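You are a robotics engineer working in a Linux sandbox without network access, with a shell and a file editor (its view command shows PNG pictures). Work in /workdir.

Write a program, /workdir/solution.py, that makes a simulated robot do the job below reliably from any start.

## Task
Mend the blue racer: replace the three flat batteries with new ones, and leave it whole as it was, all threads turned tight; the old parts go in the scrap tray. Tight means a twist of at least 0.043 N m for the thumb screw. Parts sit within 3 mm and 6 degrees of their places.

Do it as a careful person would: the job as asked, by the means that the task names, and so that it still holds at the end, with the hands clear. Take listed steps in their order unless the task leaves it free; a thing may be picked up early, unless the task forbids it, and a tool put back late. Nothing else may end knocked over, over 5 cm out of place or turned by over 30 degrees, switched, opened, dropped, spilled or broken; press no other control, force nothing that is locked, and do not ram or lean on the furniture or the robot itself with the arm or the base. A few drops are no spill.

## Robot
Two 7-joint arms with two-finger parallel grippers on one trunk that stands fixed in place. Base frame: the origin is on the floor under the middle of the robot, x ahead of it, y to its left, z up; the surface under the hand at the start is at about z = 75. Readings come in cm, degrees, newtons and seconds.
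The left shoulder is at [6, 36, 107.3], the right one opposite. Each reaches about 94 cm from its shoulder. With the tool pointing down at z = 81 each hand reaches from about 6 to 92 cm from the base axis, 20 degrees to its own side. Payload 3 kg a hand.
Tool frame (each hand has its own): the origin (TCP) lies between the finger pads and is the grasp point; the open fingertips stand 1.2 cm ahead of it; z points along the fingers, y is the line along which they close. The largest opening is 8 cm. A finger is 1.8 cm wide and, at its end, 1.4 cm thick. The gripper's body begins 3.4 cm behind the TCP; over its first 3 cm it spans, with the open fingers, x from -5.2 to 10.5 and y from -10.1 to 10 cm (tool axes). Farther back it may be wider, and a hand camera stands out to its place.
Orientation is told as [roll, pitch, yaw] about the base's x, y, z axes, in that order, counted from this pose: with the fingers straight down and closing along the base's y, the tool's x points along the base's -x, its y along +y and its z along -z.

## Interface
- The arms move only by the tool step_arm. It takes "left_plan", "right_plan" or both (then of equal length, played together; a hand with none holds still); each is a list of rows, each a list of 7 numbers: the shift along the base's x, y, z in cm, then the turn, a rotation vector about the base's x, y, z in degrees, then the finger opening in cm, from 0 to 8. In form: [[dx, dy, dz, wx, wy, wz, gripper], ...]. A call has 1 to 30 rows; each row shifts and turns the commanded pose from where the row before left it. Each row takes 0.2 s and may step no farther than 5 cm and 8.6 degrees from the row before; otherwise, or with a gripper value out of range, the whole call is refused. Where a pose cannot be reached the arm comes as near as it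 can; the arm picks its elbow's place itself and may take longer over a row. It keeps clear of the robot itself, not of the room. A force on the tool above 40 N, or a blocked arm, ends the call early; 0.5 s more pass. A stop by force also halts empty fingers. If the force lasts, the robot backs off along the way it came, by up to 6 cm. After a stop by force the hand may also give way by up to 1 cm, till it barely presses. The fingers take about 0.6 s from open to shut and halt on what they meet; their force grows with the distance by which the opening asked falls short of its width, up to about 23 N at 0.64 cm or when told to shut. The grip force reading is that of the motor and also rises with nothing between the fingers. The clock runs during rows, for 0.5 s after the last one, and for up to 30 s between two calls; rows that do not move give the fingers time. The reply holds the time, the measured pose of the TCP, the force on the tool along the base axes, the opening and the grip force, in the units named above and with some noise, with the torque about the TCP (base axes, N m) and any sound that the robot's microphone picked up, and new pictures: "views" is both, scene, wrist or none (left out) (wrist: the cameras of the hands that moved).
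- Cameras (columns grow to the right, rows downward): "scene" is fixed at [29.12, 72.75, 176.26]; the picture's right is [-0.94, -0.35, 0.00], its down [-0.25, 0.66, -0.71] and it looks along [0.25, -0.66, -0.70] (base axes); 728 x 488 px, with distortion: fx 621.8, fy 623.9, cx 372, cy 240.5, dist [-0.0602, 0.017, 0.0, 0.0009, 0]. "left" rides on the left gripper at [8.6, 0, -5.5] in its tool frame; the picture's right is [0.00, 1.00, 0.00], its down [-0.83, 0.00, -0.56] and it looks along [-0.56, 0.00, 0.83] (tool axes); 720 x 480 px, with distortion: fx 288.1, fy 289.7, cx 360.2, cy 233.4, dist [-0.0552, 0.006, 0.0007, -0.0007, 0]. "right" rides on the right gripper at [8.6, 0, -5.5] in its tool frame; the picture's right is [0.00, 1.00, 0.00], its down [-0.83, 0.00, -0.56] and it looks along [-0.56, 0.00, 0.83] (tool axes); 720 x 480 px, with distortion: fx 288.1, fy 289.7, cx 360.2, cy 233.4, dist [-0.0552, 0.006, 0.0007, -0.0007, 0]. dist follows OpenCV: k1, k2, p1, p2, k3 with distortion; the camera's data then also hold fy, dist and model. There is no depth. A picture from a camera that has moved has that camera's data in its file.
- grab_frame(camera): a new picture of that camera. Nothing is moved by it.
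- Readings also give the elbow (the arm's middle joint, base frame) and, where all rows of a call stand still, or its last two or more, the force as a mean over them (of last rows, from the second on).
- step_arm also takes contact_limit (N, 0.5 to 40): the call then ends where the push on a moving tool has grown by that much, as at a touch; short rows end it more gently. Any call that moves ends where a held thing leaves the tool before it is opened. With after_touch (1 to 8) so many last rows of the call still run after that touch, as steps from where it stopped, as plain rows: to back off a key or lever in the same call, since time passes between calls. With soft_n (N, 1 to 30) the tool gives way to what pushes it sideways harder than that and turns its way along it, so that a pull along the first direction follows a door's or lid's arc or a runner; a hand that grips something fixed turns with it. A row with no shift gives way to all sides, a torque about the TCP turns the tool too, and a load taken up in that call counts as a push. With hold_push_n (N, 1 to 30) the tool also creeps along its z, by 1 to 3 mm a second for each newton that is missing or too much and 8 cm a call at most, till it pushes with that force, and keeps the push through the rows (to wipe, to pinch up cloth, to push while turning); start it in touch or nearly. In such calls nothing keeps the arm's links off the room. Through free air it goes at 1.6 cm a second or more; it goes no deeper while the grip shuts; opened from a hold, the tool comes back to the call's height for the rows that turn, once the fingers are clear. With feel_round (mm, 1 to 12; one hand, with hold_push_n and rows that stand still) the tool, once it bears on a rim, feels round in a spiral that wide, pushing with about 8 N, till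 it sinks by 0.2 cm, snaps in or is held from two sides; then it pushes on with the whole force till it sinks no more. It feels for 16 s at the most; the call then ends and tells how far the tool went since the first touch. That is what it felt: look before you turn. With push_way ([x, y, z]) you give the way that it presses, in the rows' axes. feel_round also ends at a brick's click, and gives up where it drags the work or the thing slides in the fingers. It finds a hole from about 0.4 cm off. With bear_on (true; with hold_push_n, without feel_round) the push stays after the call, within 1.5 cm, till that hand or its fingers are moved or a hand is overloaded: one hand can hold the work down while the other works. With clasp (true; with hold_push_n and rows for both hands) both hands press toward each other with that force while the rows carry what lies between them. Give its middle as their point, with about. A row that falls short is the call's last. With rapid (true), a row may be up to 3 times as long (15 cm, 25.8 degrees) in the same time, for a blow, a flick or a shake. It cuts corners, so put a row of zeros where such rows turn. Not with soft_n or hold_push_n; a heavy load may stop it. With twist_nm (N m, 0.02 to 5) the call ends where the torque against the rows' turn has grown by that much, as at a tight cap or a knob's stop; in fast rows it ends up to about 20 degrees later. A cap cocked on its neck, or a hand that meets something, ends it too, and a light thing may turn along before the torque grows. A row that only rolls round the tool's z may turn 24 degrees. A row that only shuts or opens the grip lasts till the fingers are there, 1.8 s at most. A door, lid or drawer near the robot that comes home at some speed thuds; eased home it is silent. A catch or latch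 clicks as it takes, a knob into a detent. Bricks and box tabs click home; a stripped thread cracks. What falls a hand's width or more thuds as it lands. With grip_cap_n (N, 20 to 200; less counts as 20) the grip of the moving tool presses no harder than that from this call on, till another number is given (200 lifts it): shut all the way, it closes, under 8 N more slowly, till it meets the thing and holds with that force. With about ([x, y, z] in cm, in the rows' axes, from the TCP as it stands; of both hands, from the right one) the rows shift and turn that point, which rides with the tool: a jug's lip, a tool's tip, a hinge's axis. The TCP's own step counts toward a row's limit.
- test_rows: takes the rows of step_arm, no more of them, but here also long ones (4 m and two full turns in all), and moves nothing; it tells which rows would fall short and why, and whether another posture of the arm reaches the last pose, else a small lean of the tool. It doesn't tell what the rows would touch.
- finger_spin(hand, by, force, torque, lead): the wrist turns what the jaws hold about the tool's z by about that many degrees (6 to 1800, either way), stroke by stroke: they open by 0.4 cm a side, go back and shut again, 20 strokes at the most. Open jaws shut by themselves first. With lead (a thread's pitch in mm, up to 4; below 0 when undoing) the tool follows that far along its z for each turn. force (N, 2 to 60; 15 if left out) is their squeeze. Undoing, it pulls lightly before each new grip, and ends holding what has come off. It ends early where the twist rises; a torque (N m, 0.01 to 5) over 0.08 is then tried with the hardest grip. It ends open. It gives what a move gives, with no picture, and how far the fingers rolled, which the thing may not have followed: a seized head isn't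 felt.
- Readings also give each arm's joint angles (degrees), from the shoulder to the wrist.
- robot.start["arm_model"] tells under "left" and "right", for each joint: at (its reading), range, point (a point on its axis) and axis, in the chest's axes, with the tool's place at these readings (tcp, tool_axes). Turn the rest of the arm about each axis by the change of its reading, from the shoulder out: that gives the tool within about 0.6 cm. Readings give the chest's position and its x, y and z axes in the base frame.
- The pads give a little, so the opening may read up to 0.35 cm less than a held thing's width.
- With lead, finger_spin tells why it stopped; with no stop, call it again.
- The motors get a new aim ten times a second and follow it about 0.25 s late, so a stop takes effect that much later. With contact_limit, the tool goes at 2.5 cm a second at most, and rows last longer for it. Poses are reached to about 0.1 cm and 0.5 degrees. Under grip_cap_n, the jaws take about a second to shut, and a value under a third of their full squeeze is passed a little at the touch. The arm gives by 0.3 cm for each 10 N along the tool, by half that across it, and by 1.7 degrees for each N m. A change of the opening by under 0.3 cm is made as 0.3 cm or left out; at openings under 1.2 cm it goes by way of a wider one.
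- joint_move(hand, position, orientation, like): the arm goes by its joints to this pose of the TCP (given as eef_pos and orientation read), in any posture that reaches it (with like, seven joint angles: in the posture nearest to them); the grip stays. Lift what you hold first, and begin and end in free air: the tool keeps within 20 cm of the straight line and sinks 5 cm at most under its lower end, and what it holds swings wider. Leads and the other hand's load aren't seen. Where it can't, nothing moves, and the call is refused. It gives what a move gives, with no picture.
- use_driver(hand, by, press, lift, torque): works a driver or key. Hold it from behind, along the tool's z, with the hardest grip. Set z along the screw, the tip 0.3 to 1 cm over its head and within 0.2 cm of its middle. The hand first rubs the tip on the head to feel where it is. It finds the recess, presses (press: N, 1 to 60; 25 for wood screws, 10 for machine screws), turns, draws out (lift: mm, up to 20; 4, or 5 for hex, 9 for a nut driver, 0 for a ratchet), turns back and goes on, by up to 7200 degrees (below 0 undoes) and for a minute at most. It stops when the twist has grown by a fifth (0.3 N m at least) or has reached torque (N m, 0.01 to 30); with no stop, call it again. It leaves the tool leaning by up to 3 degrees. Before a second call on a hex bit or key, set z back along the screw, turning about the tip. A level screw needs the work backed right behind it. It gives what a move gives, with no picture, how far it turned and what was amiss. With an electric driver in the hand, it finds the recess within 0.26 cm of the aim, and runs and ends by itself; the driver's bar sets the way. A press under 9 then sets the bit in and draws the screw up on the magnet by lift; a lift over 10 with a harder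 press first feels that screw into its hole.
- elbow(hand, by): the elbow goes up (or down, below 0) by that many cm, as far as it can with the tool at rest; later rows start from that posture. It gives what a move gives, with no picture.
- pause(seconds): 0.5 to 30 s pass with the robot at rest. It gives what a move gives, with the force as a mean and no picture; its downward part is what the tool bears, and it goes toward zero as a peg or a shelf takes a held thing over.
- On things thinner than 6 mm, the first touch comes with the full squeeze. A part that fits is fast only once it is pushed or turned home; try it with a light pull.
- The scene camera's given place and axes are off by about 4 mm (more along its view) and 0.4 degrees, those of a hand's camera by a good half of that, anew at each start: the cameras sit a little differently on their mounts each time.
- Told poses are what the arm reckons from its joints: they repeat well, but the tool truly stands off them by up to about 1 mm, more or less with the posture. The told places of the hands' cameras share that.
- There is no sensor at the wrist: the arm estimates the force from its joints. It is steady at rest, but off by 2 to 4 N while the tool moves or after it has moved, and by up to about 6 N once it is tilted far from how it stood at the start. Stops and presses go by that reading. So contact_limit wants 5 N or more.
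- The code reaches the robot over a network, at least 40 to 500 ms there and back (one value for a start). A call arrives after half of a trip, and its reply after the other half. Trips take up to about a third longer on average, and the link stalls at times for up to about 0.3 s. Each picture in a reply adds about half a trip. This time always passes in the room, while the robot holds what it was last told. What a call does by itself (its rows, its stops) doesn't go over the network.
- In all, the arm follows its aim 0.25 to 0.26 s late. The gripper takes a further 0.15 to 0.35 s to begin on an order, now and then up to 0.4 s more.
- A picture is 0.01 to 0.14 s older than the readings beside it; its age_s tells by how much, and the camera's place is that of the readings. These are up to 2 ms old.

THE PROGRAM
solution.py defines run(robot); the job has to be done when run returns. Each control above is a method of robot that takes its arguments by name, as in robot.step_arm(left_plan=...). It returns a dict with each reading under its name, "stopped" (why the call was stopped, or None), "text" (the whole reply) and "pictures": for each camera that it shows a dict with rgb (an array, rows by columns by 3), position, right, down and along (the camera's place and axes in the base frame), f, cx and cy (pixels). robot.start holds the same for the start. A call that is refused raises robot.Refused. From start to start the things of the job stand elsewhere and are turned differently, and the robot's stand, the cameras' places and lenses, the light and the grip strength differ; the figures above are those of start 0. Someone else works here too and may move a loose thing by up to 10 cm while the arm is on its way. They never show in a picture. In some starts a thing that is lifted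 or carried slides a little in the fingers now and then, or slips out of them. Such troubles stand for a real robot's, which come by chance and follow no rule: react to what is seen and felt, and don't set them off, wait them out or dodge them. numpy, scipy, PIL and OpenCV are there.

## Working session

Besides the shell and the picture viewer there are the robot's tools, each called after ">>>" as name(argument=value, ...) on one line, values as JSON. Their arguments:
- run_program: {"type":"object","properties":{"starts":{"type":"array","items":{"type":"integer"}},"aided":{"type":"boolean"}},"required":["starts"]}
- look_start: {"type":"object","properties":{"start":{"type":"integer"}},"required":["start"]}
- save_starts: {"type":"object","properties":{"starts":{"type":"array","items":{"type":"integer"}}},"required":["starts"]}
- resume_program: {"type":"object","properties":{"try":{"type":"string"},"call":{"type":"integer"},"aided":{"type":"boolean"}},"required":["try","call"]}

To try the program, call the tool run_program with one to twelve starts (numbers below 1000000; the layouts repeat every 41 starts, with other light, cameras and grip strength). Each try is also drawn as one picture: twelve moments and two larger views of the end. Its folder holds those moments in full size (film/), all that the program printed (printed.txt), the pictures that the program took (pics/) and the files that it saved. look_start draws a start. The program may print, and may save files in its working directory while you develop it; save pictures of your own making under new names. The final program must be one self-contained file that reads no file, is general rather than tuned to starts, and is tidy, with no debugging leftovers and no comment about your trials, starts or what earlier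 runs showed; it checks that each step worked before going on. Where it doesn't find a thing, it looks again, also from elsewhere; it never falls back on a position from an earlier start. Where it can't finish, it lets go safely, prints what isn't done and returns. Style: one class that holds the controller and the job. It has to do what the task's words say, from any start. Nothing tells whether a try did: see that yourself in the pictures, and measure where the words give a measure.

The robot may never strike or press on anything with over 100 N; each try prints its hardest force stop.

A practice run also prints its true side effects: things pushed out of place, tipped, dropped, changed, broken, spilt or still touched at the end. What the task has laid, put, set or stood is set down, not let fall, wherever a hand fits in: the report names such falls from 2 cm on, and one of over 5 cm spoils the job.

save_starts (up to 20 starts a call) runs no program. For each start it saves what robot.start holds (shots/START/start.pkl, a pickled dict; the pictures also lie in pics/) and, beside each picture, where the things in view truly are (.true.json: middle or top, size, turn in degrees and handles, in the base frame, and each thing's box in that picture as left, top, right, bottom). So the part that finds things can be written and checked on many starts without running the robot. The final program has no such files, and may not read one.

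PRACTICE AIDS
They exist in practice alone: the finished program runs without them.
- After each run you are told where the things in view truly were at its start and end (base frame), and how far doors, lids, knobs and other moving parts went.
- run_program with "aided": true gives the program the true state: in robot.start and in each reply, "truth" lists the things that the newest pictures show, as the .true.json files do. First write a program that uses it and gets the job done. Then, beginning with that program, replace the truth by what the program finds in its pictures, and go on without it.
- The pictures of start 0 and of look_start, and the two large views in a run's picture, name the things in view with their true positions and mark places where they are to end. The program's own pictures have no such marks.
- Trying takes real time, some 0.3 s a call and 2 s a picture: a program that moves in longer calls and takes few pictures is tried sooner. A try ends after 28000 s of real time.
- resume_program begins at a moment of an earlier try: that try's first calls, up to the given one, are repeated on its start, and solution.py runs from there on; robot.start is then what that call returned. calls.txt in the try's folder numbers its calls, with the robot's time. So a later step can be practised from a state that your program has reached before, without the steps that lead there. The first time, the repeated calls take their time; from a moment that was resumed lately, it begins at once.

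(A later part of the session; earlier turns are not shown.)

```bash
cd /workdir && sed -n 470,900p p2.py
```

```text
    def rate(self, thing, views, parts, frame):
        """How sure it is that the thing lies at a frame, and that this is no part of the
        place which has looked like it from the start."""
        def supports(some):
            return sorted(fit([view], parts[:1], frame, [.05] * 3 + [0] * 3).support
                          for view in some)

        score = np.mean(supports(views)[-3:])
        if thing.rolls:
            score += .4 * np.clip(band(views, frame, thing.band) / .4, -1, 1) - .3
        elif len(parts) > 1:
            score += .3 * fit(views, parts[1:], frame, [.1, .1, .1, 0, 0, 0]).match - .1
        homes = [other.home for other in self.things if other.name == thing.name]
        if thing is not self.tray and all(distance(home, frame) > 2 for home in homes):
            before = self.beside_car(self.first_views, frame[2, 3])
            score -= max(np.mean(supports(before)[-2:]) - .2, 0)
        if score < .7:
            score -= .08 * sum(np.hypot(*(miss[:2] - frame[:2, 3])) < 3 for miss in self.misses)
        return score

    def recognise(self, thing, views, middle, half):
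        """The likeliest frame of a thing anywhere about the middle, with its score."""
        best = SimpleNamespace(score=0, frame=None)
        for masked, parts, frame in self.sightings(thing, views, middle, half):
            for turned in (frame, frame @ pose(yaw=180)):
                score = self.rate(thing, masked, parts, turned)
                if score > best.score:
                    best = SimpleNamespace(score=score, frame=turned)
        if thing is self.screw and best.score:
            masked = self.beside_car(views, best.frame[2, 3])
            best.frame = screw_lie(masked, best.frame[:3, 3])
            best.score = self.rate(thing, masked, thing.looks[0], best.frame)
            gap = headroom(self.obstacles(thing), best.frame[None, :3, 3], 0) + HALF_HEAD
            if best.frame[2, 2] < -.9 and abs(gap) < .55:
                best.frame[2, 3] += gap
        return best

    def look_over(self, thing, spot, half):
        """Looks for a thing from all sides of a spot, given in the car's frame."""
        point = place(self.car, [*np.clip(spot, (-45, -5), (45, 16)), 0])
        if not self.held:
            self.use("left" if point[1] > 0 else "right")
            self.move(opening=8)
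        views = self.look_round(point, 10, (60, -20, -100, -180))
        return self.recognise(thing, views, place(self.car, [*spot, 0]), half)

    def search(self, thing):
        """Looks where the thing was last, and then all over the table."""
        last, best = within(self.car, thing.frame)[:2, 3], SimpleNamespace(score=0)
        spots = sorted(product((-44, -22, 0, 22, 44), (-5, 16)),
                       key=lambda spot: np.hypot(*(spot - last)))
        for spot in [last, *spots]:
            found = self.look_over(thing, spot, 19)
            if found.score > DOUBTFUL:
                there = within(self.car, found.frame)[:2, 3]
                if found.score < SURE or np.hypot(*(there - spot)) > 9:
                    found = self.look_over(thing, there, 7)
            best = max(best, found, key=lambda each: each.score)
            if best.score > SURE:
                break
        if best.score < DOUBTFUL:
            raise LookupError(f"{thing.name} is nowhere to be seen")
        thing.settled = distance(best.frame, thing.frame) < .7
        thing.frame, thing.seen = best.frame, True

    def find_car(self, views):
        """Finds the car roughly: two looks from different places have to agree."""
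        guess, height = None, TABLE_HEIGHT - TABLE
        for y in (0, 0, 20, -20, 0, 0):
            frame = sweep(views, [BODY, MAT], 0, (65, 0), 50, [height], range(0, 360, 3), .4, 1)[0]
            self.car = fit(views, [BODY, MAT], frame, [1, 1, .3, 0, 0, 2], 3).frame
            if guess is not None and distance(guess, self.car) < 3:
                return views
            point = (min(self.car[0, 3] - 6, 65), self.car[1, 3] - 4 + y, height)
            guess = self.car
            if not self.held:
                self.use("left" if point[1] > 0 else "right")
            views = self.look_round(point, 20, (35, -45), back=4)
        raise LookupError("the racer is nowhere to be seen")

    def calibrate(self):
        """Finds how the camera sits on the hand at work, from views of the hole in the
        stand, whose height is felt. Returns the views."""
        self.move(opening=3)
        views = self.look_round(place(self.car, (-2, 5, 0)), 13, (40, -70), back=2)
        marks = [SEATED_HEAD, SWITCH, STAND_HOLE]
        self.car = fit(views, [*marks, MAT], self.car, [1, 1, 0, 0, 0, 2], 3).frame
        views += self.look_round(place(self.car, (-5, 3, 0)), 7, (-180, -90, 0))
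        hole = place(self.car, (*STAND, STAND_TOP))
        for turn, yaw in enumerate((55, -30, -120, -200)):
            aim = wound(self.hand, np.r_[hole + 5.5 * UP, yaw * SIDE[self.hand], 0])
            if turn == 0:
                self.travel(aim)
            self.descend(aim)
            views.append(self.look())
        sightings = [(view, fit([view], [STAND_HOLE], self.car, [1, 1, 0, 0, 0, 0], 1.1))
                     for view in views]
        sightings = [(view, project(view, place(found.frame, (*STAND, STAND_TOP))))
                     for view, found in sightings if found.match > .6]
        if len(sightings) < 5:
            raise RuntimeError("the stand does not show")

        def adjust(hole, height_doubt):
            def errors(x):
                gaps = [project(mounted(view, x[:6]), hole + x[6:]) - pixel
                        for view, pixel in sightings]
                return np.r_[np.ravel(gaps), x[:6] / .6, x[8] / height_doubt]
            solved = least_squares(errors, np.zeros(9), loss="cauchy", x_scale=.1)
            if np.median(abs(solved.fun[:-7])) > .8:
                raise RuntimeError("the views of the stand do not agree")
            return solved.x[:6], hole + solved.x[6:]

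        aim = wound(self.hand, np.r_[hole + FINGERTIP * UP, 0, 0])
        if reach_left(self.hand, frame_of(aim)) > 1:
            aim[:3] = adjust(hole, 2)[1] + FINGERTIP * UP
            self.go(raised(aim, 4.2), opening=0)
            self.descend(raised(aim, 1.2))
            if not self.touch(2.2):
                raise RuntimeError("the stand is not felt")
            hole = np.r_[aim[:2], self.stance()[2] - FINGERTIP]
            self.lift(4)
        self.mount[self.hand], hole = adjust(hole, .01)
        views = [mounted(view, self.mount[self.hand]) for view in views]
        self.car[:3, 3] += hole - place(self.car, (*STAND, STAND_TOP))
        found = fit(views[:5], marks, self.car, [.4, .4, 0, 0, 0, 2], .5)
        if found.match < .45:
            raise RuntimeError("the racer is not where it seemed to be")
        self.car = found.frame
        return views[:3]

    # ----------------------------------------------------------------------- planning

    def obstacles(self, but):
        """The blocks of the jig and of all loose things but one, for intrusion()."""
        blocks = [(self.car, block) for block in JIG]
        for thing in self.things:
            if thing.seen and thing is not but:
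                level = frame_of(stance_of(thing.frame) * [1, 1, 1, 1, 0])
                own = [block_round(place(within(level, thing.frame), shape))
                       for shape, _ in thing.looks[0]]
                blocks += [(level, block) for block in (TRAY_WALLS if thing is self.tray else own)]
        return (np.array([np.linalg.inv(frame @ pose((x, y, top)))[:3]
                          for frame, (x, y, _, _, top) in blocks]),
                np.array([block[2:4] for _, block in blocks])[..., None])

    def strain(self, hand, stance, opening, obstacles):
        """How awkward a stance is: by stretch, twist, lack of room and mishaps at it."""
        frame, roll = frame_of(stance), abs(wrist_roll(hand, stance))
        reach = reach_left(hand, frame)
        points = place(frame, np.concatenate([PALM - .3 * UP, *fingers(opening)]))
        mishaps = sum(np.linalg.norm((stance - miss) / [1.5, 1.5, 4, 20, 15]) < 1
                      for miss in self.misses)
        return (.02 * max(15 - reach, 0) + 60 * max(.4 - reach, 0) + .004 * roll + 15 * mishaps
                + 3 * max(roll - 160, 0) + 80 * intrusion(obstacles, points, .15))

    def plan_place(self, hand, thing, grasp, width, goals, obstacles, limit=np.inf):
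        """The easiest stance that brings a held thing to one of the ranked goals."""
        best = SimpleNamespace(cost=limit)
        for crowding, goal in goals:
            if crowding >= best.cost:
                break
            _, _, _, yaw, lean = stance_of(goal @ np.linalg.inv(grasp))
            for tilt in tilts(24) if thing.rolls and abs(grasp[1, 0]) > .9 else [lean]:
                cost = crowding + .1 * abs(tilt) + 10 * max(abs(tilt) - 58, 0)
                if cost < best.cost:
                    at = goal[:3, 3] - place(pose(yaw=yaw, tilt=tilt), grasp[:3, 3])
                    aim = wound(hand, np.r_[at, yaw, tilt])
                    cost += self.strain(hand, aim, width + .8, obstacles)
                    if self.held and thing.rolls:
                        cost += .005 * abs(aim[3] - self.stance()[3])
                    if cost < best.cost:
                        best = SimpleNamespace(cost=cost, aim=aim, goal=goal)
        return best

    def grips_on(self, thing, frame):
        """All ways for either hand to take hold of a thing at a frame."""
        _, _, _, yaw, lean = stance_of(frame)
        on_end = thing is self.screw and abs(frame[2, 2]) > .8
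        if on_end:
            lean = 0 if frame[2, 2] > 0 else 180
        for grip, yaw in product(thing.grips, range(0, 180, 15) if on_end else [yaw]):
            if on_end and grip.skew:
                continue
            point, yaw = place(frame, (grip.along, 0, 0)), yaw + grip.skew
            squared = pose(point, yaw, 0 if grip.turn else lean) @ pose((-grip.along, 0, 0))
            slope = 0 if on_end else abs(frame[2, 0 if grip.turn else 1])
            most = 0 if on_end and not lean else grip.tilt
            for half_turn, tilt in product((0, 180), tilts(most)):
                pad = np.array([grip.aside, 0, grip.bite + slope * grip.width / 2 - FINGERTIP])
                if thing is self.screw and tilt:
                    # A tilted finger holds it nearer to its low corner, to clear the ground.
                    room = (height_at_rest(thing, lean) - .26) / abs(np.sin(np.radians(tilt)))
                    pad[0] = -np.sign(tilt) * np.clip(room - .9, -.7, 0)
                tool = pose(point, yaw + grip.turn + half_turn, tilt) @ pose(-pad)
                for hand in SIDE:
                    yield SimpleNamespace(
                        hand=hand, aim=wound(hand, stance_of(tool)), grip=grip, tool=tool,
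                        frame=squared, opening=min(grip.width + 1.4 + .05 * abs(grip.skew), 7.6),
                        cost=(grip.cost + 4 * abs(tilt) / max(grip.tilt, 1) + 60 * slope
                              + (hand != self.hand)))

    def plan_grip(self, thing, frame, goals, extra=lambda plan: 0, limit=HOPELESS):
        """The easiest grip on a thing at a frame that also serves for one of the goals.
        Where there is none, its cost is the limit."""
        obstacles, best = self.obstacles(thing), SimpleNamespace(cost=limit)
        goals = ranked(thing, goals, obstacles)
        for plan in sorted(self.grips_on(thing, frame), key=lambda each: each.cost):
            if plan.cost >= best.cost:
                break
            plan.cost += self.strain(plan.hand, plan.aim, plan.opening, obstacles) + extra(plan)
            plan.grasp, spare = within(plan.tool, plan.frame), best.cost - plan.cost
            placing = self.plan_place(plan.hand, thing, plan.grasp, plan.grip.width, goals,
                                      obstacles, spare)
            if placing.cost < spare:
                plan.cost, best = plan.cost + placing.cost, plan
        return best

    def plan_take(self, thing, goals, extra):
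        """The grip to take a thing in, and the free places on one of which it has to be laid
        first if no easy grip serves for the goals."""
        plan = self.plan_grip(thing, thing.frame, goals,
                              lambda each: extra(each) + HOPELESS * (abs(each.grip.skew) > 45))
        if plan.cost < EASY:
            return plan, None
        rests = [rest for rest in self.rests(thing) if distance(rest, thing.frame) > 3]
        limit = min(plan.cost - 10, EASY + 5)
        handy = [rest for rest in rests
                 if self.plan_grip(thing, rest, goals, limit=limit).cost < limit]
        for via in (handy, rests) if plan.cost >= HOPELESS else [handy]:
            detour = self.plan_grip(thing, thing.frame, via) if via else plan
            if detour.cost + 10 < plan.cost:
                return detour, via
        return plan, None

    def plan_drag(self, thing):
        """The level shift that opens a thing up to a much easier grip, and the stance that
        sets a fingertip on the thing for it. None if there is no such shift."""
        obstacles, rests = self.obstacles(thing), self.rests(thing)
        points, lie = place(thing.frame, bulk_of(thing)), thing.frame
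        top = np.r_[lie[:2, 3], points[np.hypot(*(points - lie[:3, 3]).T[:2]) < 1, 2].max()]
        if thing is self.cover and lie[2, 2] < .9:
            lie = pose((*top[:2], rests[0][2, 3]), stance_of(lie)[3])
        best = SimpleNamespace(aim=None, cost=self.plan_grip(thing, thing.frame, rests).cost - 10)
        for shift in ring(2, 3.5):
            frame = pose(shift) @ lie
            swept = np.r_[points + shift / 2, place(frame, bulk_of(thing))] + .3 * UP
            cost = (30 * intrusion(obstacles, swept, 0)
                    + .5 * min(distance(frame, rest) for rest in rests))
            cost += self.plan_grip(thing, frame, rests, limit=best.cost - cost).cost
            if cost >= best.cost:
                continue
            for hand, yaw, tilt, side in product(SIDE, range(0, 360, 15), (0, 20, -20, 40, -40),
                                                 (0, 4.7, -4.7)):
                corner = (-.9 * np.sign(tilt), side, FINGERTIP)
                aim = wound(hand, stance_of(pose(top, yaw, tilt) @ pose(corner)))
                opening = 8 if side else 0
                strain = .1 * abs(tilt) + max(self.strain(hand, stance, opening, obstacles)
                                              for stance in (aim, shifted(aim, shift)))
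                if cost + strain < best.cost:
                    best = SimpleNamespace(cost=cost + strain, hand=hand, aim=aim, opening=opening,
                                           shift=shift)
        return None if best.aim is None else best

    def way_out(self, thing):
        """The level shift that frees a thing just taken from what hangs over it."""
        points = np.concatenate([place(thing.grasp, hull_of(thing)), PALM, *fingers(thing.width)])
        points, obstacles = place(self.tool(), points) + 1.6 * UP, self.obstacles(thing)
        return min([np.zeros(3), *ring(1, 2.5, 4.5)], key=lambda shift:
                   intrusion(obstacles, points + shift, .2) + .02 * np.linalg.norm(shift))

    def rests(self, thing):
        return [self.car @ pose((x, y, BOARD + height_at_rest(thing, tilt)), yaw, tilt)
                for x, y, yaw, tilt in thing.rests]

    def on_car(self, frames):
        return [self.car @ frame for frame in frames]

    # ----------------------------------------------------------------------- handling

    def reach_for(self, thing, plan):
        """Brings the open fingers round a thing, checking on the way that it is there."""
        self.use(plan.hand)
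        self.travel(plan.aim, plan.opening)
        planned = thing.frame

        def aim():
            shift = stance_of(thing.frame) - stance_of(planned)
            shift[3] = (shift[3] + 180) % 360 - 180
            return plan.aim + shift * [1, 1, 1, 1, 0]

        self.sight(thing, 1.5)
        self.descend(raised(aim(), 2.3))
        self.sight(thing, .7)
        self.settle(raised(aim(), 1.5))
        if self.lift(aim()[2] - self.stance()[2], step=.2, contact_limit=6):
            if self.stance()[2] > aim()[2] + .15 + max(plan.grip.bite, 0) / 2:
                thing.seen, thing.settled = thing.seat is not None, False
                raise RuntimeError(f"the fingers do not get round {thing.name}")
            self.lift(.1)
        else:
            self.settle(aim())

    def sight(self, thing, span):
        """Makes sure of a thing's place: by the car if it is seated there, else by itself.
        One that is hidden, or that a search has just found again in its place, need not show."""
        views = [self.look()]
        if thing.seat is None:
            line = outline(self.beside_car(views, thing.frame[2, 3])[0], thing.frame,
                           thing.looks[0][0][0], np.eye(3))
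            hidden = line is None or len(line[0]) < RIM_POINTS / 3
            thing.seen = hidden or self.see(thing, views, span) or thing.settled
            if not thing.seen:
                raise RuntimeError(f"{thing.name} is not where it was")
            return
        marks = [SWITCH, TAB_HOLE if thing is self.cover else THREAD_HOLE]
        found = fit(views, marks, self.car, [.3, .3, 0, 0, 0, 0], .9)
        if found.match > .55 and distance(found.frame, self.car) > .3:
            self.car = found.frame
        thing.frame = self.car @ thing.seat
        if thing is not self.cover:
            self.see(thing, views, .3)

    def close_on(self, thing, plan):
        thing.settled = thing.lifted = False
        self.move(opening=0, wait=3)
        leeway = .12 + .05 * plan.grip.width + abs(plan.grip.skew) / 150
        if abs(self.width() - plan.grip.width) > leeway:
            thing.seen, thing.seat = False, None
            raise RuntimeError(f"the fingers have missed {thing.name}")
        # The pads square the thing up and centre it between them.
        thing.grasp = plan.grasp.copy()
        if not plan.grip.skew:
            thing.grasp[[0, 2], 3] = within(self.tool(), thing.frame)[[0, 2], 3]
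        thing.width, thing.seat, self.held = self.width(), None, thing

    def in_bay(self, cell):
        frame = within(self.car, cell.frame)
        return (abs(frame[:3, 3] - [0, 0, -.1]) < [2.9, .5, .3]).all() and abs(frame[1, 0]) > .99

    def lift_out(self, cell, plan):
        """In the bay only the rims of a battery's ends stand above the contacts. It is
        lifted by these on to the ledge beside the bay, and takes a full grip there."""
        floor = self.stance()
        self.touch(.8)
        floor[2] = min(self.stance()[2], self.car[2, 3] + FINGERTIP + .2)
        for height in (CONTACT_TOP, CONTACT_TOP + .1):
            self.move(opening=plan.opening)
            self.settle(raised(floor, height - .01 * abs(floor[4])), .15, 8)
            self.move(opening=0, wait=3)
            if self.width() < 5.1:
                break
        self.close_on(cell, plan)
        obstacles = self.obstacles(cell)
        ledge = min((shifted(floor, self.car[:3, :3] @ [x, LEDGE, .25]) for x in (-1.25, 1.25)),
                    key=lambda stance: self.strain(self.hand, stance, 5.8, obstacles))
        self.lift(1.25, step=.2)
        self.go(raised(ledge, 1.3), step=.7)
        self.touch(1)
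        self.held, cell.frame = None, self.tool() @ cell.grasp
        cell.frame[2, 3] = floor[2] - FINGERTIP + height_at_rest(cell, 0)
        self.move(opening=5.8)
        self.lift(ledge[2] - self.stance()[2], step=.3, contact_limit=6)
        self.close_on(cell, plan)

    def pick(self, thing, plan):
        """Shuts the fingers on a thing, and lifts it clear."""
        if thing is self.cover and self.is_covered():
            return self.unlatch(plan)
        if plan.grip is RIM_GRIP and self.in_bay(thing):
            self.lift_out(thing, plan)
        else:
            self.close_on(thing, plan)
            self.look()
        shift = self.way_out(thing)
        if shift.any():
            self.lift(.4)
            self.move([*shift, 0, 0], step=.4, contact_limit=6)
        self.lift(.8 if thing.rolls else 1.6, step=.4)

    def drag(self, thing, plan):
        """Draws a thing out of a nook, with a fingertip pressed on it."""
        self.use(plan.hand)
        self.misses.append(plan.aim)
        self.travel(plan.aim, plan.opening)
        self.descend(raised(plan.aim, 1))
        if self.touch(1.8):
            self.move(wait=5, hold_push_n=7, push_way=[0, 0, -1])
            self.move([*plan.shift, 0, 0], step=.25, hold_push_n=7, push_way=[0, 0, -1])
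            thing.frame = pose((self.stance() - plan.aim)[:3] * [1, 1, 0]) @ thing.frame
        self.lift(2, step=.5)
        thing.seen = False

    def take(self, thing, goals, extra=lambda plan: 0):
        """Picks a thing up in a grip that serves for one of the goals. If there is no such
        grip, the thing is first dragged, or laid on a free place, to where there is one."""
        for _ in range(5):
            if not thing.seen:
                self.search(thing)
            plan, via = self.plan_take(thing, goals(), extra)
            awkward = thing.seat is None and plan.cost > (EASY if self.misses else AWKWARD)
            dragging = awkward and self.plan_drag(thing)
            if dragging:
                self.drag(thing, dragging)
                continue
            if plan.cost >= HOPELESS:
                raise LookupError(f"{thing.name} lies where no hand gets at it")
            self.misses.append(plan.aim)
            self.reach_for(thing, plan)
            self.pick(thing, plan)
            self.misses.pop()
            if via is None:
                return
            self.lay(via)
            thing.seen = False
        raise RuntimeError(f"{thing.name} gives no good grip")

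    def aim_for(self, goals):
        thing, obstacles = self.held, self.obstacles(self.held)
        return self.plan_place(self.hand, thing, thing.grasp, thing.width,
                               ranked(thing, goals, obstacles), obstacles)

    def lower(self, goal, depth, force=5):
        """Lowers the held thing on a goal from just above it, until it bears. Returns by
        how much it then stands too high."""
        aim = self.aim_for([goal]).aim
        self.settle(raised(aim, depth))
        self.touch(depth + .4, force)
        return self.stance()[2] - aim[2]

    def release(self, room=.8):
```

```bash
cd /workdir && sed -n 900,1330p p2.py
```

```text
    def release(self, room=.8):
        thing, self.held = self.held, None
        thing.frame, thing.seen = self.tool() @ thing.grasp, True
        self.move(opening=min(thing.width + room, 8), wait=2)
        self.lift(3, step=1)

    def lay(self, goals, allowance=.5):
        """Lays the held thing down at the handiest of the goals."""
        lowest = min(goal[2, 3] for goal in goals)
        for _ in range(3):
            plan = self.aim_for(goals)
            self.travel(raised(plan.aim, 2))
            if abs(plan.aim[3] - self.stance()[3]) > 5:
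                raise RuntimeError("the hand does not get to its place")
            self.look()
            stopped = self.lift(plan.aim[2] + 2 - self.stance()[2], step=.5, contact_limit=9)
            if not stopped and self.lower(plan.goal, 1.5) + plan.goal[2, 3] < lowest + allowance:
                return self.release(1.4 if self.held is self.cover else .8)
            goals = [goal for goal in goals if distance(goal, plan.goal) > 1.5] or goals
        raise RuntimeError(f"there is no room to lay {self.held.name} down")

    def insert(self, goals, marks, shifts, allowance, force=5):
        """Brings the held thing into a place on the car or its board that fits it closely.
        Where it stands too high, it is tried again after each of the shifts."""
        plan = self.aim_for(self.on_car(goals))
        goal = within(self.car, plan.goal)
        self.travel(raised(plan.aim, 2.6))
        if marks and not self.see_car([self.look()], marks):
            self.find_marks(marks)
            self.travel(raised(self.aim_for([self.car @ goal]).aim, 2.6))
        self.descend(raised(self.aim_for([self.car @ goal]).aim, 2.2))
        view = self.look()
        if marks:
            self.see_car([view], marks)
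        for shift in [np.zeros(3), *shifts]:
            excess = self.lower(self.car @ pose(shift) @ goal, 1.3, force)
            if excess < allowance or "snap" in self.reading["text"]:
                return
            self.lift(.8)
            self.look()
        raise RuntimeError(f"{self.held.name} does not go into its place")

    def find_marks(self, marks):
        """Looks for marks of the car from other sides, and then for the car as a whole."""
        for _ in range(2):
            middle = np.mean([shape.mean(0) for shape, _ in marks], 0) * [1, 1, 0]
            views = self.look_round(place(self.car, middle), 8, (0, -90, -180), back=3)
            if any([self.see_car([view], marks) for view in views]):
                return
            height = self.car[2, 3]
            views = self.find_car(views)
            self.car[2, 3] = height
            self.car = fit(views, [SWITCH, STAND_HOLE, *marks], self.car,
                           [1, 1, 0, 0, 0, 2], 1.2).frame
        raise RuntimeError("the marks on the racer do not show")

    def clear_hand(self):
        """Lays down what the hand holds, and takes the hand up and out of harm's way."""
        thing = self.held
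        if thing:
            try:
                self.lay(self.rests(thing))
            except RuntimeError as trouble:
                print(trouble)
            if self.held:
                self.lift(-15, step=.3, contact_limit=6)
                self.release()
            thing.seen = False
        if self.hand:
            self.move(opening=max(self.opening[self.hand], self.width() + .8)
                      if self.width() < 7.2 else 8)
            self.lift(max(self.car[2, 3] + 6 - self.stance()[2], 0), step=1)

    def persist(self, step):
        self.misses = []
        for _ in range(7):
            try:
                return step()
            except RuntimeError as trouble:
                print(trouble)
                self.clear_hand()
        raise LookupError("a step keeps going wrong")

    # ---------------------------------------------------------------------- the steps

    def add(self, kind, seat, seated=False):
        thing = SimpleNamespace(**kind, frame=self.car @ seat, home=self.car @ seat,
                                seat=seat if seated else None, seen=True, settled=False,
                                lifted=False)
        self.things.append(thing)
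        return thing

    def survey(self):
        """Finds the car, calibrates both hands on it, and takes stock of the board."""
        starts = {hand: self.look(hand, self.robot.start["pictures"][hand]) for hand in SIDE}
        self.find_car(list(starts.values()))
        views, first = [], None
        for hand in (self.hand, OTHER[self.hand]):
            self.use(hand)
            views += self.calibrate()
            first = self.car.copy() if first is None else first
            if distance(first, self.car) < .5:
                self.offset[hand] += (first - self.car)[:3, 3]
                self.car = first.copy()
            self.move(opening=8)
            views += self.look_round(place(self.car, (16 * SIDE[hand], 9, 0)), 14, (-20, -120))
            self.park(hand)
            views += [self.look(), mounted(starts[hand], self.mount[hand])]
        self.first_views, self.things = views, []
        self.screw = self.add(SCREW, pose((*THREAD, SCREW_TIGHT)), seated=True)
        self.cover = self.add(COVER, COVER_SEAT, seated=True)
        self.flat = [self.add(FLAT_CELL, pose((x, 0, -.1), 90), seated=True) for x in sorted(SLOTS)]
        self.new = [self.add(NEW_CELL, clip) for clip in CLIPS]
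        self.tray = self.add(TRAY, pose((0, 10, BOARD + 1.5)))
        found = self.recognise(self.tray, views, self.car[:3, 3], 35)
        if found.score > SURE:
            self.tray.frame = found.frame
        else:
            self.search(self.tray)

    def over_thread(self, height, roll=0):
        """The upright stance over the thread, with the fingertips at a height."""
        stance = np.r_[place(self.car, (*THREAD, height + FINGERTIP)), 0, 0]
        stance[3] = SIDE[self.hand] * (roll - wrist_roll(self.hand, stance))
        return stance

    def feel_head(self):
        """The height of the screw's head above the chassis."""
        aim = self.over_thread(SCREW_LOOSE + 1)
        self.go(raised(aim, .5))
        self.go(aim, opening=0)
        self.touch(1.6)
        height = self.stance()[2] - FINGERTIP - self.car[2, 3]
        self.lift(1.2)
        return height

    def surround_head(self, height):
        """Brings the open fingers round the screw's head, with their tips at a height."""
        self.go(self.over_thread(self.head_height + .5), opening=2.6)
        self.descend(self.over_thread(height))
        self.settle(self.over_thread(height))

    def strokes(self, count, way):
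        """Turns the screw by wrist strokes; upward of zero the way undoes it."""
        for _ in range(count):
            self.move([0, 0, 0, self.over_thread(0)[3] - 144 * way - self.stance()[3], 0], 2.6)
            self.move([0, 0, 0, 288 * way, 0], 0)
            if abs(self.width() - 1.47) > .3:
                raise RuntimeError("the fingers have missed the screw")

    def centre_on_head(self):
        """Finds the screw's head from two opposite sides, so that the errors cancel."""
        head = (disc(.77, self.head_height - 2 * HALF_HEAD, self.head_height, THREAD), WARM)
        frames = []
        self.travel(self.over_thread(3, -90), 3)
        for roll in (-90, 90):
            self.descend(self.over_thread(3, roll))
            found = fit([self.look()], [head], self.car, [.5, .5, 0, 0, 0, 0], .6)
            if found.match < .5:
                return False
            frames.append(found.frame)
        self.car[:2, 3] = np.mean(frames, 0)[:2, 3]
        return True

    def screw_hand(self):
        frame = self.car @ pose((*THREAD, 2.4))
        return max(SIDE, key=lambda hand: reach_left(hand, frame))

    def unscrew(self):
        self.use(self.screw_hand())
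        if not self.centre_on_head():
            self.find_marks([SWITCH, SEATED_HEAD])
            raise RuntimeError("the screw's head does not show")
        self.head_height = self.feel_head()
        self.tight_height = self.tight_height or self.head_height
        for count in (8, 3, 3):
            self.surround_head(self.tight_height - .2)
            self.strokes(count, 1)
            self.move(opening=2.6)
            self.lift(1.5)
            self.head_height = self.feel_head()
            if self.head_height > self.tight_height + .3:
                break
        else:
            raise RuntimeError("the screw does not come loose")
        self.surround_head(self.head_height - .575)
        self.strokes(1, 1)
        self.move(opening=2.6)
        self.lift(2)
        self.screw.seat = None
        self.screw.frame = self.car @ pose((*THREAD, self.head_height - HALF_HEAD))

    def is_stood(self):
        screw = within(self.car, self.screw.frame)
        return screw[2, 2] > .9 and distance(screw, pose((*STAND, SCREW_STOOD))) < .6

    def stand_screw(self):
        """Puts the screw, from wherever it is, upright in its stand."""
        screw, goals = self.screw, upright(STAND, SCREW_STOOD)
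        if not screw.seen:
            self.search(screw)
        if self.is_stood():
            return
        self.take(screw, lambda: self.on_car(goals))
        self.insert(goals, [STAND_HOLE], ring(.12), .65)
        self.release(1.4)
        screw.frame, views = self.car @ goals[0], [self.look()]
        if not self.see(screw, views, .3) or screw_lie(views, screw.frame[:3, 3])[2, 2] < .9:
            self.search(screw)
        if not self.is_stood():
            raise RuntimeError("the screw does not stand in its stand")

    def is_covered(self):
        seat = within(self.car @ COVER_SEAT, self.cover.frame)
        return np.linalg.norm(seat[:3, 3]) < .5 and seat[0, 0] > .99

    def unlatch(self, plan):
        """Pulls the cover off its catch, while the other hand holds the car down."""
        other = OTHER[self.hand]
        press = self.holding_stance(other, plan.aim)
        outside = press + [-3, 12 * SIDE[other], 10, 0, 0]
        try:
            self.go(outside, other, opening=3)
            self.go(raised(press, 1.6), other, step=2)
            if not self.touch(2.6, 6, other) or abs(self.stance(other)[2] - press[2]) > .5:
                raise RuntimeError("the other hand does not feel the racer")
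            self.move(hand=other, wait=8, hold_push_n=15, bear_on=True, push_way=[0, 0, -1])
            self.close_on(self.cover, plan)
            gap = self.stance()[2] - self.stance(other)[2]
            self.lift(1.2, step=.1)
            if self.stance()[2] - self.stance(other)[2] < gap + .8:
                self.go(plan.aim, step=.3)
                self.cover.seat, self.held = COVER_SEAT, None
                self.move(opening=plan.opening)
                raise RuntimeError("the cover does not come off its catch")
        finally:
            held, self.held = self.held, None
            self.move([0, 3 * SIDE[other], 4, 0, 0], hand=other, step=2)
            self.move(outside - self.stance(other), hand=other)
            self.park(other)
            self.held = held

    def holding_stance(self, hand, facing):
        """The stance that presses on the chassis in front of the other hand's stance."""
        end = np.sign(frame_of(facing)[:3, 0] @ self.car[:3, 0])
        return wound(hand, stance_of(self.car @ pose((8.7 * end, 0, 1.5), 90 + 90 * end, -28)))

    def room_to_hold(self, plan):
        """The cost of a grip on the seated cover that leaves the other hand no way in."""
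        if not self.is_covered():
            return 0
        other = OTHER[plan.hand]
        press = frame_of(self.holding_stance(other, plan.aim))
        in_the_way = plan.tool[1, 0] * SIDE[plan.hand] > 0 or plan.aim[4] > 1
        return (HOPELESS * (in_the_way or plan.grip.along != 0)
                + 20 * max(.4 - reach_left(other, press), 0))

    def remove_cover(self):
        if not self.cover.seen:
            self.search(self.cover)
        if self.cover.frame[2, 3] < self.car[2, 3] + BOARD + .8:
            return
        self.take(self.cover, lambda: self.rests(self.cover), self.room_to_hold)
        self.lay(self.rests(self.cover))

    def in_tray(self, cell):
        return (abs(within(self.tray.frame, cell.frame)[:3, 3]) < [5, 4, 1.6]).all()

    def see_tray(self):
        load = [cell for cell in self.flat if cell.seen and self.in_tray(cell)]
        before = self.tray.frame
        if not self.see(self.tray, [self.look()], 1.5):
            self.search(self.tray)
        for cell in load:
            cell.frame = pose((self.tray.frame - before)[:3, 3]) @ cell.frame

    def count_scrap(self):
        """Finds anew those batteries that show in the tray."""
        out = [cell for cell in self.flat if cell.seat is None]
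        for cell in out:
            cell.seen = False
        self.move(opening=8)
        views = self.look_round(self.tray.frame[:3, 3], 13, (60, -20, -100, -180), back=-3)
        for cell in out:
            found = self.recognise(cell, views, self.tray.frame[:3, 3], 6)
            if found.score > 2 * DOUBTFUL:
                cell.frame, cell.seen = found.frame, True

    def scrap(self, cell):
        def lanes():
            return [self.tray.frame @ lane for lane in TRAY_LANES]

        if not cell.seen and distance(cell.frame, self.tray.frame) < 12:
            self.count_scrap()
        if not cell.seen:
            self.search(cell)
        if self.in_tray(cell):
            return
        self.take(cell, lanes)
        self.travel(raised(self.aim_for(lanes()).aim, 4.5))
        self.see_tray()
        self.lay(lanes(), 1.6)
        self.travel(self.stance())
        self.see_tray()
        self.see(cell, [self.look()], .6)
        if not self.in_tray(cell):
            cell.seen = False
            raise RuntimeError("a flat battery has missed the tray")

    def read_bay(self):
        """Reads from the marks in the empty bay on which side each slot has its plus."""
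        self.use(max(SIDE, key=lambda hand: reach_left(hand, self.car) + 3 * (hand == self.hand)))
        views = self.look_round(self.car[:3, 3], 6, (-90, -180, 0), back=-2)
        for slot in SLOTS:
            match = {side: fit(views, [plus_mark(slot, side)], self.car,
                               [.1, .1, 0, 0, 0, 0], .2).match for side in (1, -1)}
            self.plus[slot] = max(match, key=match.get)
            if match[self.plus[slot]] < match[-self.plus[slot]] + .2:
                self.find_marks([SWITCH, THREAD_HOLE])
                raise RuntimeError("the marks in the bay do not show")
        marks = [SWITCH, THREAD_HOLE, *(plus_mark(*mark) for mark in self.plus.items())]
        self.car = fit(views, marks, self.car, [.2, .2, 0, 0, 0, .5]).frame

    def cell_seat(self, slot):
        return pose((slot, -.08 * self.plus[slot], -.1), 90 * self.plus[slot])

    def fill(self, slot):
        seat = self.cell_seat(slot)
        spare = [cell for cell in self.new if cell.seat is None]
        for cell in spare:
            if not cell.seen:
                self.search(cell)
        mouth = pose(UP * (CONTACT_TOP + FULL_GRIP.bite - seat[2, 3])) @ seat
        cell = min(spare, key=lambda each: self.plan_grip(each, each.frame, [self.car @ mouth]).cost
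                   - HOPELESS * (each.frame[2, 3] > self.car[2, 3] - 1))
        self.take(cell, lambda: [self.car @ mouth], lambda plan: HOPELESS * (not plan.grip.turn))
        marks = [plus_mark(x, self.plus[x]) for x in SLOTS[SLOTS.index(slot):]]
        self.insert([mouth], marks, grid([0], (.1, -.1, .2, -.2), [0]), .22)
        self.release()
        cell.frame = self.car @ seat
        shows = self.see(cell, [self.look()], .3) and distance(cell.frame, self.car @ seat) < .6
        cell.frame = self.car @ seat
        if not shows or not self.press_home(cell):
            cell.seen = False
            raise RuntimeError("a new battery does not lie in its slot")
        cell.seat = seat

    def press_home(self, cell):
        """Presses on a battery in its slot, and tells whether it lies as low as it should."""
        top = np.r_[cell.frame[:3, 3] + (.7 + FINGERTIP) * UP, self.stance()[3:]]
        self.go(raised(top, 1), opening=0)
        self.touch(1.5, 7)
        excess = self.stance()[2] - top[2]
        self.lift(1.5)
        return abs(excess) < .27

    def refit_cover(self):
        self.remove_cover()
        self.take(self.cover, lambda: [self.car @ COVER_SEAT],
                  lambda plan: HOPELESS * abs(plan.grip.along))
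        self.insert([COVER_SEAT], [], ring(.15, .3), .12, force=16)
        self.release(1.5)
        self.cover.seat, self.cover.frame = COVER_SEAT, self.car @ COVER_SEAT

    def start_screw(self):
        """Takes the screw from its stand, and turns it into its thread."""
        screw, goals = self.screw, upright(THREAD, SCREW_LOOSE)
        self.stand_screw()
        self.take(screw, lambda: self.on_car(goals))
        self.insert(goals, [TAB_HOLE], ring(.1, .2), .22)
        self.release(1.2)
        screw.frame, self.head_height = self.car @ goals[0], SCREW_LOOSE + HALF_HEAD
        self.use(self.screw_hand())
        if not self.centre_on_head():
            screw.seen = False
            raise RuntimeError("the screw has not stayed in its hole")
        for _ in range(3):
            self.surround_head(self.tight_height - .2)
            self.strokes(6, -1)
            self.move(opening=2.6)
            self.lift(1.5)
            self.head_height = self.feel_head()
            if self.head_height < self.tight_height + .27:
                return
        screw.seen = False
        raise RuntimeError("the screw has not caught its thread")

    def tighten(self):
        aim = self.over_thread(self.tight_height - .2)
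        self.go(raised(aim, 1.5), opening=2.6)
        stops = 0
        for _ in range(6):
            aim[3] = self.stance()[3]
            self.settle(aim)
            self.reading = self.robot.finger_spin(hand=self.hand, by=540, force=20, lead=.7,
                                                  torque=.06)
            self.opening[self.hand] = self.width()
            stops += "twist" in (self.reading["stopped"] or "")
            if stops == 2:
                break
        self.move(opening=2.6)
        self.lift(1.5)
        if stops < 2 or abs(self.feel_head() - self.tight_height) > .1:
            raise RuntimeError("the screw is not tight yet")

    def run(self):
        steps = [("find the racer", self.survey),
                 ("undo the thumb screw", self.unscrew),
                 ("put the screw in its stand", self.stand_screw),
                 ("take the cover off", self.remove_cover),
                 *[(f"scrap flat battery {k + 1}", lambda k=k: self.scrap(self.flat[k]))
                   for k in range(3)],
                 ("read the bay's marks", self.read_bay),
                 *[(f"fit new battery {k + 1}", lambda k=k: self.fill(SLOTS[k])) for k in range(3)],
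                 ("put the cover back", self.refit_cover),
                 ("put the thumb screw back", self.start_screw),
                 ("tighten the thumb screw", self.tighten)]
        try:
            while steps:
                self.persist(steps[0][1])
                steps.pop(0)
            print("The racer is mended.")
        except (LookupError, self.robot.Refused) as trouble:
            print(f"Stopped: {trouble}. Not done: {', '.join(name for name, _ in steps)}.")
            self.clear_hand()
        if self.hand:
            self.park(self.hand)


def run(robot):
    BatteryChange(robot).run()
```

```bash
cd /workdir && cat scen.py | sed -n 1,200p; cat wrap.py; cat fs.sh; cat sm.sh; cat chk.py
```

```text
"""dev scenarios"""
import numpy as np
def quiet(job,f):
    job.no_faults=True
    try: job.persist(f)
    finally: job.no_faults=False
def screw(F,P,job,CFG):
    for f in (job.survey,job.unscrew,job.stand_screw): quiet(job,f)
    for k in range(CFG.get('n',5)):
        job.step_no+=1;job.misses=[];goals=F.upright(F.THREAD,F.SCREW_LOOSE)
        try:
            job.take(job.screw,lambda:job.on_car(goals));job.insert(goals,[F.TAB_HOLE],F.ring(.1,.2),.22)
            job.insert(F.upright(F.STAND,F.SCREW_STOOD),[F.STAND_HOLE],F.ring(.12),.65);job.release(1.4);continue
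        except RuntimeError as e: F.print(e);job.clear_hand()
        try: quiet(job,job.stand_screw);P.log('PRINT RECOVERED');print('R',end=' ')
        except LookupError as e: F.print('GAVE UP',e);job.clear_hand();return
def cover(F,P,job,CFG):
    for f in (job.survey,job.unscrew,job.stand_screw,job.remove_cover): quiet(job,f)
    for k in range(CFG.get('n',5)):
        job.step_no+=1;job.misses=[]
        try:
            job.take(job.cover,lambda:[job.car@F.COVER_SEAT],job.room_to_hold)
            job.travel(F.raised(job.aim_for([job.car@F.COVER_SEAT]).aim,2.6));job.lay(job.rests(job.cover));continue
        except RuntimeError as e: F.print(e);job.clear_hand()
        except LookupError as e: F.print('GAVE UP',e);job.clear_hand();return
        try: quiet(job,lambda:(job.take(job.cover,lambda:job.rests(job.cover),job.room_to_hold),job.lay(job.rests(job.cover))));P.log('PRINT RECOVERED');print('R',end=' ')
        except LookupError as e: F.print('GAVE UP',e);job.clear_hand();return
def moved(F,P,job,CFG):
    for f in (job.survey,job.unscrew,job.stand_screw,job.remove_cover): quiet(job,f)
    J=list(F.JIG)
    for x,y,yaw in CFG['spots']:
        def take(): job.take(job.cover,lambda:[job.car@F.COVER_SEAT],job.room_to_hold)
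        quiet(job,take);P.log('PRINT TAKEN');print('T',end=' ')
        F.JIG[:]=[b for b in J if b not in F.LEAFLET]
        job.lay([job.car@F.pose((x,y,F.BOARD+.5),yaw)],1.5);F.JIG[:]=J;job.cover.seen=False
    quiet(job,job.refit_cover);print('refitted')
def cover2(F,P,job,CFG):
    import zlib
    rng=np.random.default_rng([CFG.get('seed',0),zlib.crc32(P.start['pictures']['left']['rgb'][:9].tobytes())]);S=dict(x=None)
    def hook(name,kw):
        k=f'{job.hand}_plan'
        if name!='step_arm' or S['x'] is None or job.held is None or k not in kw: return
        rows=[list(r) for r in kw[k]];p=(job.tool()@job.held.grasp)[:3,3];xs=[F.within(job.car,F.pose(q))[0,3] for q in p+np.cumsum(np.r_[[[0,0,0]],np.array(rows)[:,:3]],0)]
        hit=[i for i in range(len(rows)) if (xs[i]-S['x'])*(xs[i+1]-S['x'])<0]
        if not hit: return
        S['x']=None;i=max(hit[0]-1,0);rows=rows[:i+5]
        for r in rows[i:]: r[6]=job.held.width+.7
        rows+=[[0]*6+[rows[-1][6]]]*max(i+4-len(rows),0)
        r=P.r.step_arm(**{k:rows});P.log('FAULT',job.held.name,r[job.hand+'_eef_pos'])
        return {k:[[0]*7]*4}
    P.hook=hook
    for f in (job.survey,job.unscrew,job.stand_screw,job.remove_cover): quiet(job,f)
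    for k in range(CFG.get('n',5)):
        job.step_no+=1;job.misses=[];x=rng.uniform(*CFG.get('xs',(-20,-3)));back=rng.random()<.5
        try:
            job.take(job.cover,lambda:[job.car@F.COVER_SEAT],lambda p:job.room_to_hold(p)+F.HOPELESS*abs(p.grip.along))
            S['x']=None if back else x
            job.travel(F.raised(job.aim_for([job.car@F.COVER_SEAT]).aim,2.6));S['x']=x;job.lay(job.rests(job.cover));S['x']=None;continue
        except RuntimeError as e: S['x']=None;F.print(e);job.clear_hand()
        except LookupError as e: F.print('GAVE UP',e);job.clear_hand();return
        job.look();t=[t for t in P.truth if t['name']=='cell cover']
        t=t and (F.within(job.car,F.pose(t[0]['centre']))[:3,3].round(1).tolist(),t[0]['yaw'],t[0]['tilt'])
        P.log('PRINT LANDED',round(x,1),back,t);print('\nL',round(x,1),int(back),t,end=' ')
        def recover():
            if not job.cover.seen: job.search(job.cover)
            if abs(job.cover.frame[2,3]-job.car[2,3]-F.BOARD-.5)<.3 and job.cover.frame[2,2]>.99: return
            job.take(job.cover,lambda:job.rests(job.cover),job.room_to_hold);job.lay(job.rests(job.cover))
        try: quiet(job,recover);P.log('PRINT RECOVERED');print('R',end=' ')
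        except LookupError as e: F.print('GAVE UP',e);job.clear_hand();return
"""dev wrapper: logs every call, every fit and (aided) the true errors"""
import sys,pickle,time,traceback,json,os,numpy as np,cv2
import final as F
CFG=json.load(open('/workdir/cfg.json')) if os.path.exists('/workdir/cfg.json') else {}
def r2(x): return np.round(np.asarray(x,float),2).tolist()
def stack(n=4):
    out=[];f=sys._getframe(2)
    while f:
        if f.f_code.co_filename.endswith('final.py') and f.f_code.co_name not in('move','lift','persist','run','<lambda>','<genexpr>','<listcomp>','<dictcomp>','go'): out.append(f.f_code.co_name)
        f=f.f_back
    return '<'.join(out[:n])
class Proxy:
    def __init__(s,r): s.r=r;s.start=r.start;s.Refused=r.Refused;s.f=open('log.txt','w');s.truth=r.start.get('truth') or [];s.hook=None;s.t=0
    def log(s,*a): print(*a,file=s.f,flush=True)
    def __getattr__(s,name):
        def call(**kw):
            if s.hook: kw=s.hook(name,kw) or kw
            r=getattr(s.r,name)(**kw)
            if r.get('truth') and r.get('pictures'): s.truth=r['truth']
            if name=='grab_frame': s.log(f'c{s.r._n-1} PIC',kw['camera']);return r
            h=kw.get('hand') or ('left' if 'left_plan' in kw else 'right');s.t=r['time']
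            ex=[t[:170] for t in r['text'].split('\n') if not t.startswith(('time','left_','right_','chest','left joints','right joints','stopped in'))]
            s.log(f"c{s.r._n-1} {r['time']}",h[0],stack(3),r[h+'_eef_pos'],r[h+'_orientation'],'Fz',r[h+'_wrist_force'][2],'Mz',r[h+'_moment'][2],'w',r[h+'_width'],'j',[int(r[h+'_joint angles'][k]) for k in (0,2,6)],(r['stopped'] or '')[:60],ex or '')
            return r
        return call
NAMES={'the thumb screw':'thumb screw','the cover':'cell cover','a flat battery':'flat battery','a new battery':'fresh battery','the scrap tray':'scrap tray'}
def true_err(P,thing,frame):
    c=[t for t in P.truth if t['name']==NAMES[thing.name]]
    if not c: return None
    off={'the thumb screw':(0,0,-.575),'the cover':(-.95,0,0),'a new battery':(.1,0,0)}.get(thing.name,(0,0,0))
    p=F.place(frame,off);t=min(c,key=lambda t:np.linalg.norm(t['centre']-p));return r2(p-t['centre']),t['yaw'],t['tilt']
def run(robot):
    P=Proxy(robot);fit0=F.fit;views=[];fits=[];cases=[]
    def fit(vs,parts,frame,slack,span=0,axes=None):
        r=fit0(vs,parts,frame,slack,span,axes);st=stack(2)
        if not st.startswith(('sightings','supports','rate')):
            P.log('     fit',st,[v.n for v in vs],'m',round(r.match,2),'d',r2((F.stance_of(r.frame)-F.stance_of(frame)+180)%360-180))
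            fits.append((st,[v.n for v in vs],parts,frame,r.frame,r.match,slack,span,axes))
        return r
    F.fit=fit;m0=F.mounted
    def mounted(v,m):
        m0(v,m)
        if not hasattr(v,'n'): v.n=len(views);v.call=P.r._n-1;v.truth=P.truth;views.append(None)
        else: views[v.n].at=v.at;views[v.n].axes=v.axes
        return v
    def dump():
        pickle.dump((views,fits),open('fits.pkl','wb'));pickle.dump(cases,open('cases.pkl','wb'))
    F.mounted=mounted
    class Job(F.BatteryChange):
        def look(s,hand=None,picture=None):
            v=super().look(hand,picture);v.hand=hand or s.hand;v.tool=s.tool(v.hand);v.width=s.reading[v.hand+'_width'];v.car=None if s.car is None else s.car.copy();v.st=stack(3)
            views[v.n]=F.SimpleNamespace(**{**{k:x for k,x in vars(v).items() if k!='log'},'shades':{},'clear':np.packbits(v.clear)});return v
        def see(s,thing,vs,*a,**k):
            ok=super().see(thing,vs,*a,**k);P.log('   SEE',thing.name,ok,r2(F.stance_of(thing.frame)),'err',true_err(P,thing,thing.frame));return ok
        def recognise(s,thing,vs,middle,half,*a):
            tr=list({tuple(t['centre']):t for v in vs for t in v.truth if t['name']==NAMES[thing.name]}.values())
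            tr=[t for t in tr if not any(o.seen and o is not thing and o.name==thing.name and np.linalg.norm(o.frame[:3,3]-t['centre'])<1.1 for o in s.things)]
            case=dict(views=[v.n for v in vs],first=[v.n for v in s.first_views],car=s.car.copy(),things=[(o.name,o.frame.copy(),o.seen,o.seat) for o in s.things],k=[o is thing for o in s.things].index(True),middle=middle,half=half,truth=tr);cases.append(case)
            ok=super().recognise(thing,vs,middle,half,*a);P.truth=tr or P.truth;e=ok.score and true_err(P,thing,ok.frame)
            P.log('   RECOGNISE',thing.name,half,f'{ok.score:.2f}',ok.score and np.round(F.stance_of(F.within(s.car,ok.frame))).astype(int).tolist(),'err',e and e[0],*(['TRUE',[np.round(F.within(s.car,F.pose(t['centre']))[:3,3]).astype(int).tolist() for t in tr]] if not e or np.linalg.norm(e[0])>.5 else []))
            dump();return ok
        def see_grasp(s,v):
            super().see_grasp(v);P.log('   GRASP',s.held.name,r2(F.stance_of(s.held.grasp)),'err',true_err(P,s.held,s.tool()@s.held.grasp))
        def see_car(s,*a,**k):
            ok=super().see_car(*a,**k);P.log('   CAR',ok,r2(F.stance_of(s.car)));return ok
        def calibrate(s):
            r=super().calibrate();P.log('   CAL',s.hand,r2(s.mount[s.hand]),r2(F.stance_of(s.car)));return r
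        def reach_for(s,thing,plan,*a):
            P.log('   PLAN',thing.name,plan.hand,r2(plan.aim),'cost',round(plan.cost,1),tuple(plan.grip)[1:2]+tuple(plan.grip)[4:7]);return super().reach_for(thing,plan,*a)
        def drag(s,thing,plan):
            P.log('   PLAN DRAG',thing.name,plan.hand,r2(plan.aim),plan.opening,r2(plan.shift),'cost',round(plan.cost,1));return super().drag(thing,plan)
        def lower(s,*a,**k):
            e=super().lower(*a,**k);P.log('   LOWER',s.held.name,round(e,2));return e
        def feel_head(s):
            e=super().feel_head();P.log('   HEAD',round(e,2));return e
        def persist(s,step,*a):
            s.step_no=getattr(s,'step_no',0)+1;P.log('STEP',s.step_no,getattr(step,'__name__',''))
            try: return super().persist(step,*a)
            except LookupError as e:
                if not CFG.get('go_on') or s.step_no in(1,2,3,4,12,13): raise
                F.print('GAVE UP',e);s.clear_hand()
    F.print=lambda *a:(print(f'c{P.r._n-1}',' '.join(map(str,a))[:60]) if not (CFG.get('faults') or CFG.get('scenario')) or 'GAVE' in str(a) or 'mended' in str(a) or 'Stopped' in str(a) else 0,P.log('PRINT',f'c{P.r._n-1}',' '.join(map(str,a))[:70]))
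    job=Job(P)
    if CFG.get('short'):
        def search(thing,s0=job.search):
            p0=F.product
            F.product=lambda *a:[] if isinstance(a[0],tuple) and a[0]==(-44,-22,0,22,44) else p0(*a)
            try: return s0(thing)
            finally: F.product=p0
        job.search=search
    if CFG.get('faults'):
        import faults;faults.install(P,job,CFG,stack)
    try:
        if CFG.get('scenario'): import scen;getattr(scen,CFG['scenario'])(F,P,job,CFG)
        else: job.run()
    except Exception: P.log(traceback.format_exc());print(traceback.format_exc()[-700:])
    finally:
        import resource;dump();print('t',P.t,'MB',resource.getrusage(0).ru_maxrss//1024)
#!/bin/sh
for d in runs/$1; do echo "== $d"; grep -E "FAULT|RECOGNISE|PRINT|PLAN|Error|LOWER" $d/log.txt | grep -vE "cost [0-4]\.[0-9] \(0.[345]+, [0-9]+, 0[.0-9]*, 0\)|left the fingers|scrap tray 35|LOWER.* -?0\.[01]" | sed 's/ battery//; s/  */ /g; s/RECOGNISE/REC/; s/PRINT //; s/, /,/g; s/ the thumb screw / /; s/ the / /g; s/ a / /g;s/\(\.[0-9]\)[0-9]\([],]\)/\1\2/g' | cut -c1-110 | uniq | head -${2:-45}; done
#!/bin/sh
grep -E "$2" runs/$1/log.txt | cut -c1-${3:-170}
import sys,glob,re
for d in sorted(glob.glob('runs/'+sys.argv[1])):
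    L=open(d+'/log.txt').read();by={}
    for kind in ('flat','new'):
        got={}
        for m in re.finditer(r"SEE a %s battery \w+ \[([^\]]*)\] err \(\[([^\]]*)\], ([-\d.]+), (\d+)\)"%kind,L):
            p=[float(x) for x in m[1].split(',')]
            if abs(p[2]-83)<.3 and max(abs(float(x)) for x in m[2].split(','))<.7: got[round((p[1]+13)/2.5)]=round(float(m[3])/90)
        by[kind]=[got[k] for k in sorted(got)]
    tw=re.findall(r"tighten.*twist[^\n]*",L)
    print(d[5:],by['flat'],by['new'],'SAME' if by['flat']==by['new'] else 'DIFF',re.findall(r'HEAD (\S+)',L),re.findall(r'LOWER a new battery (\S+)',L),len(re.findall('RECOG',L))-1)
```

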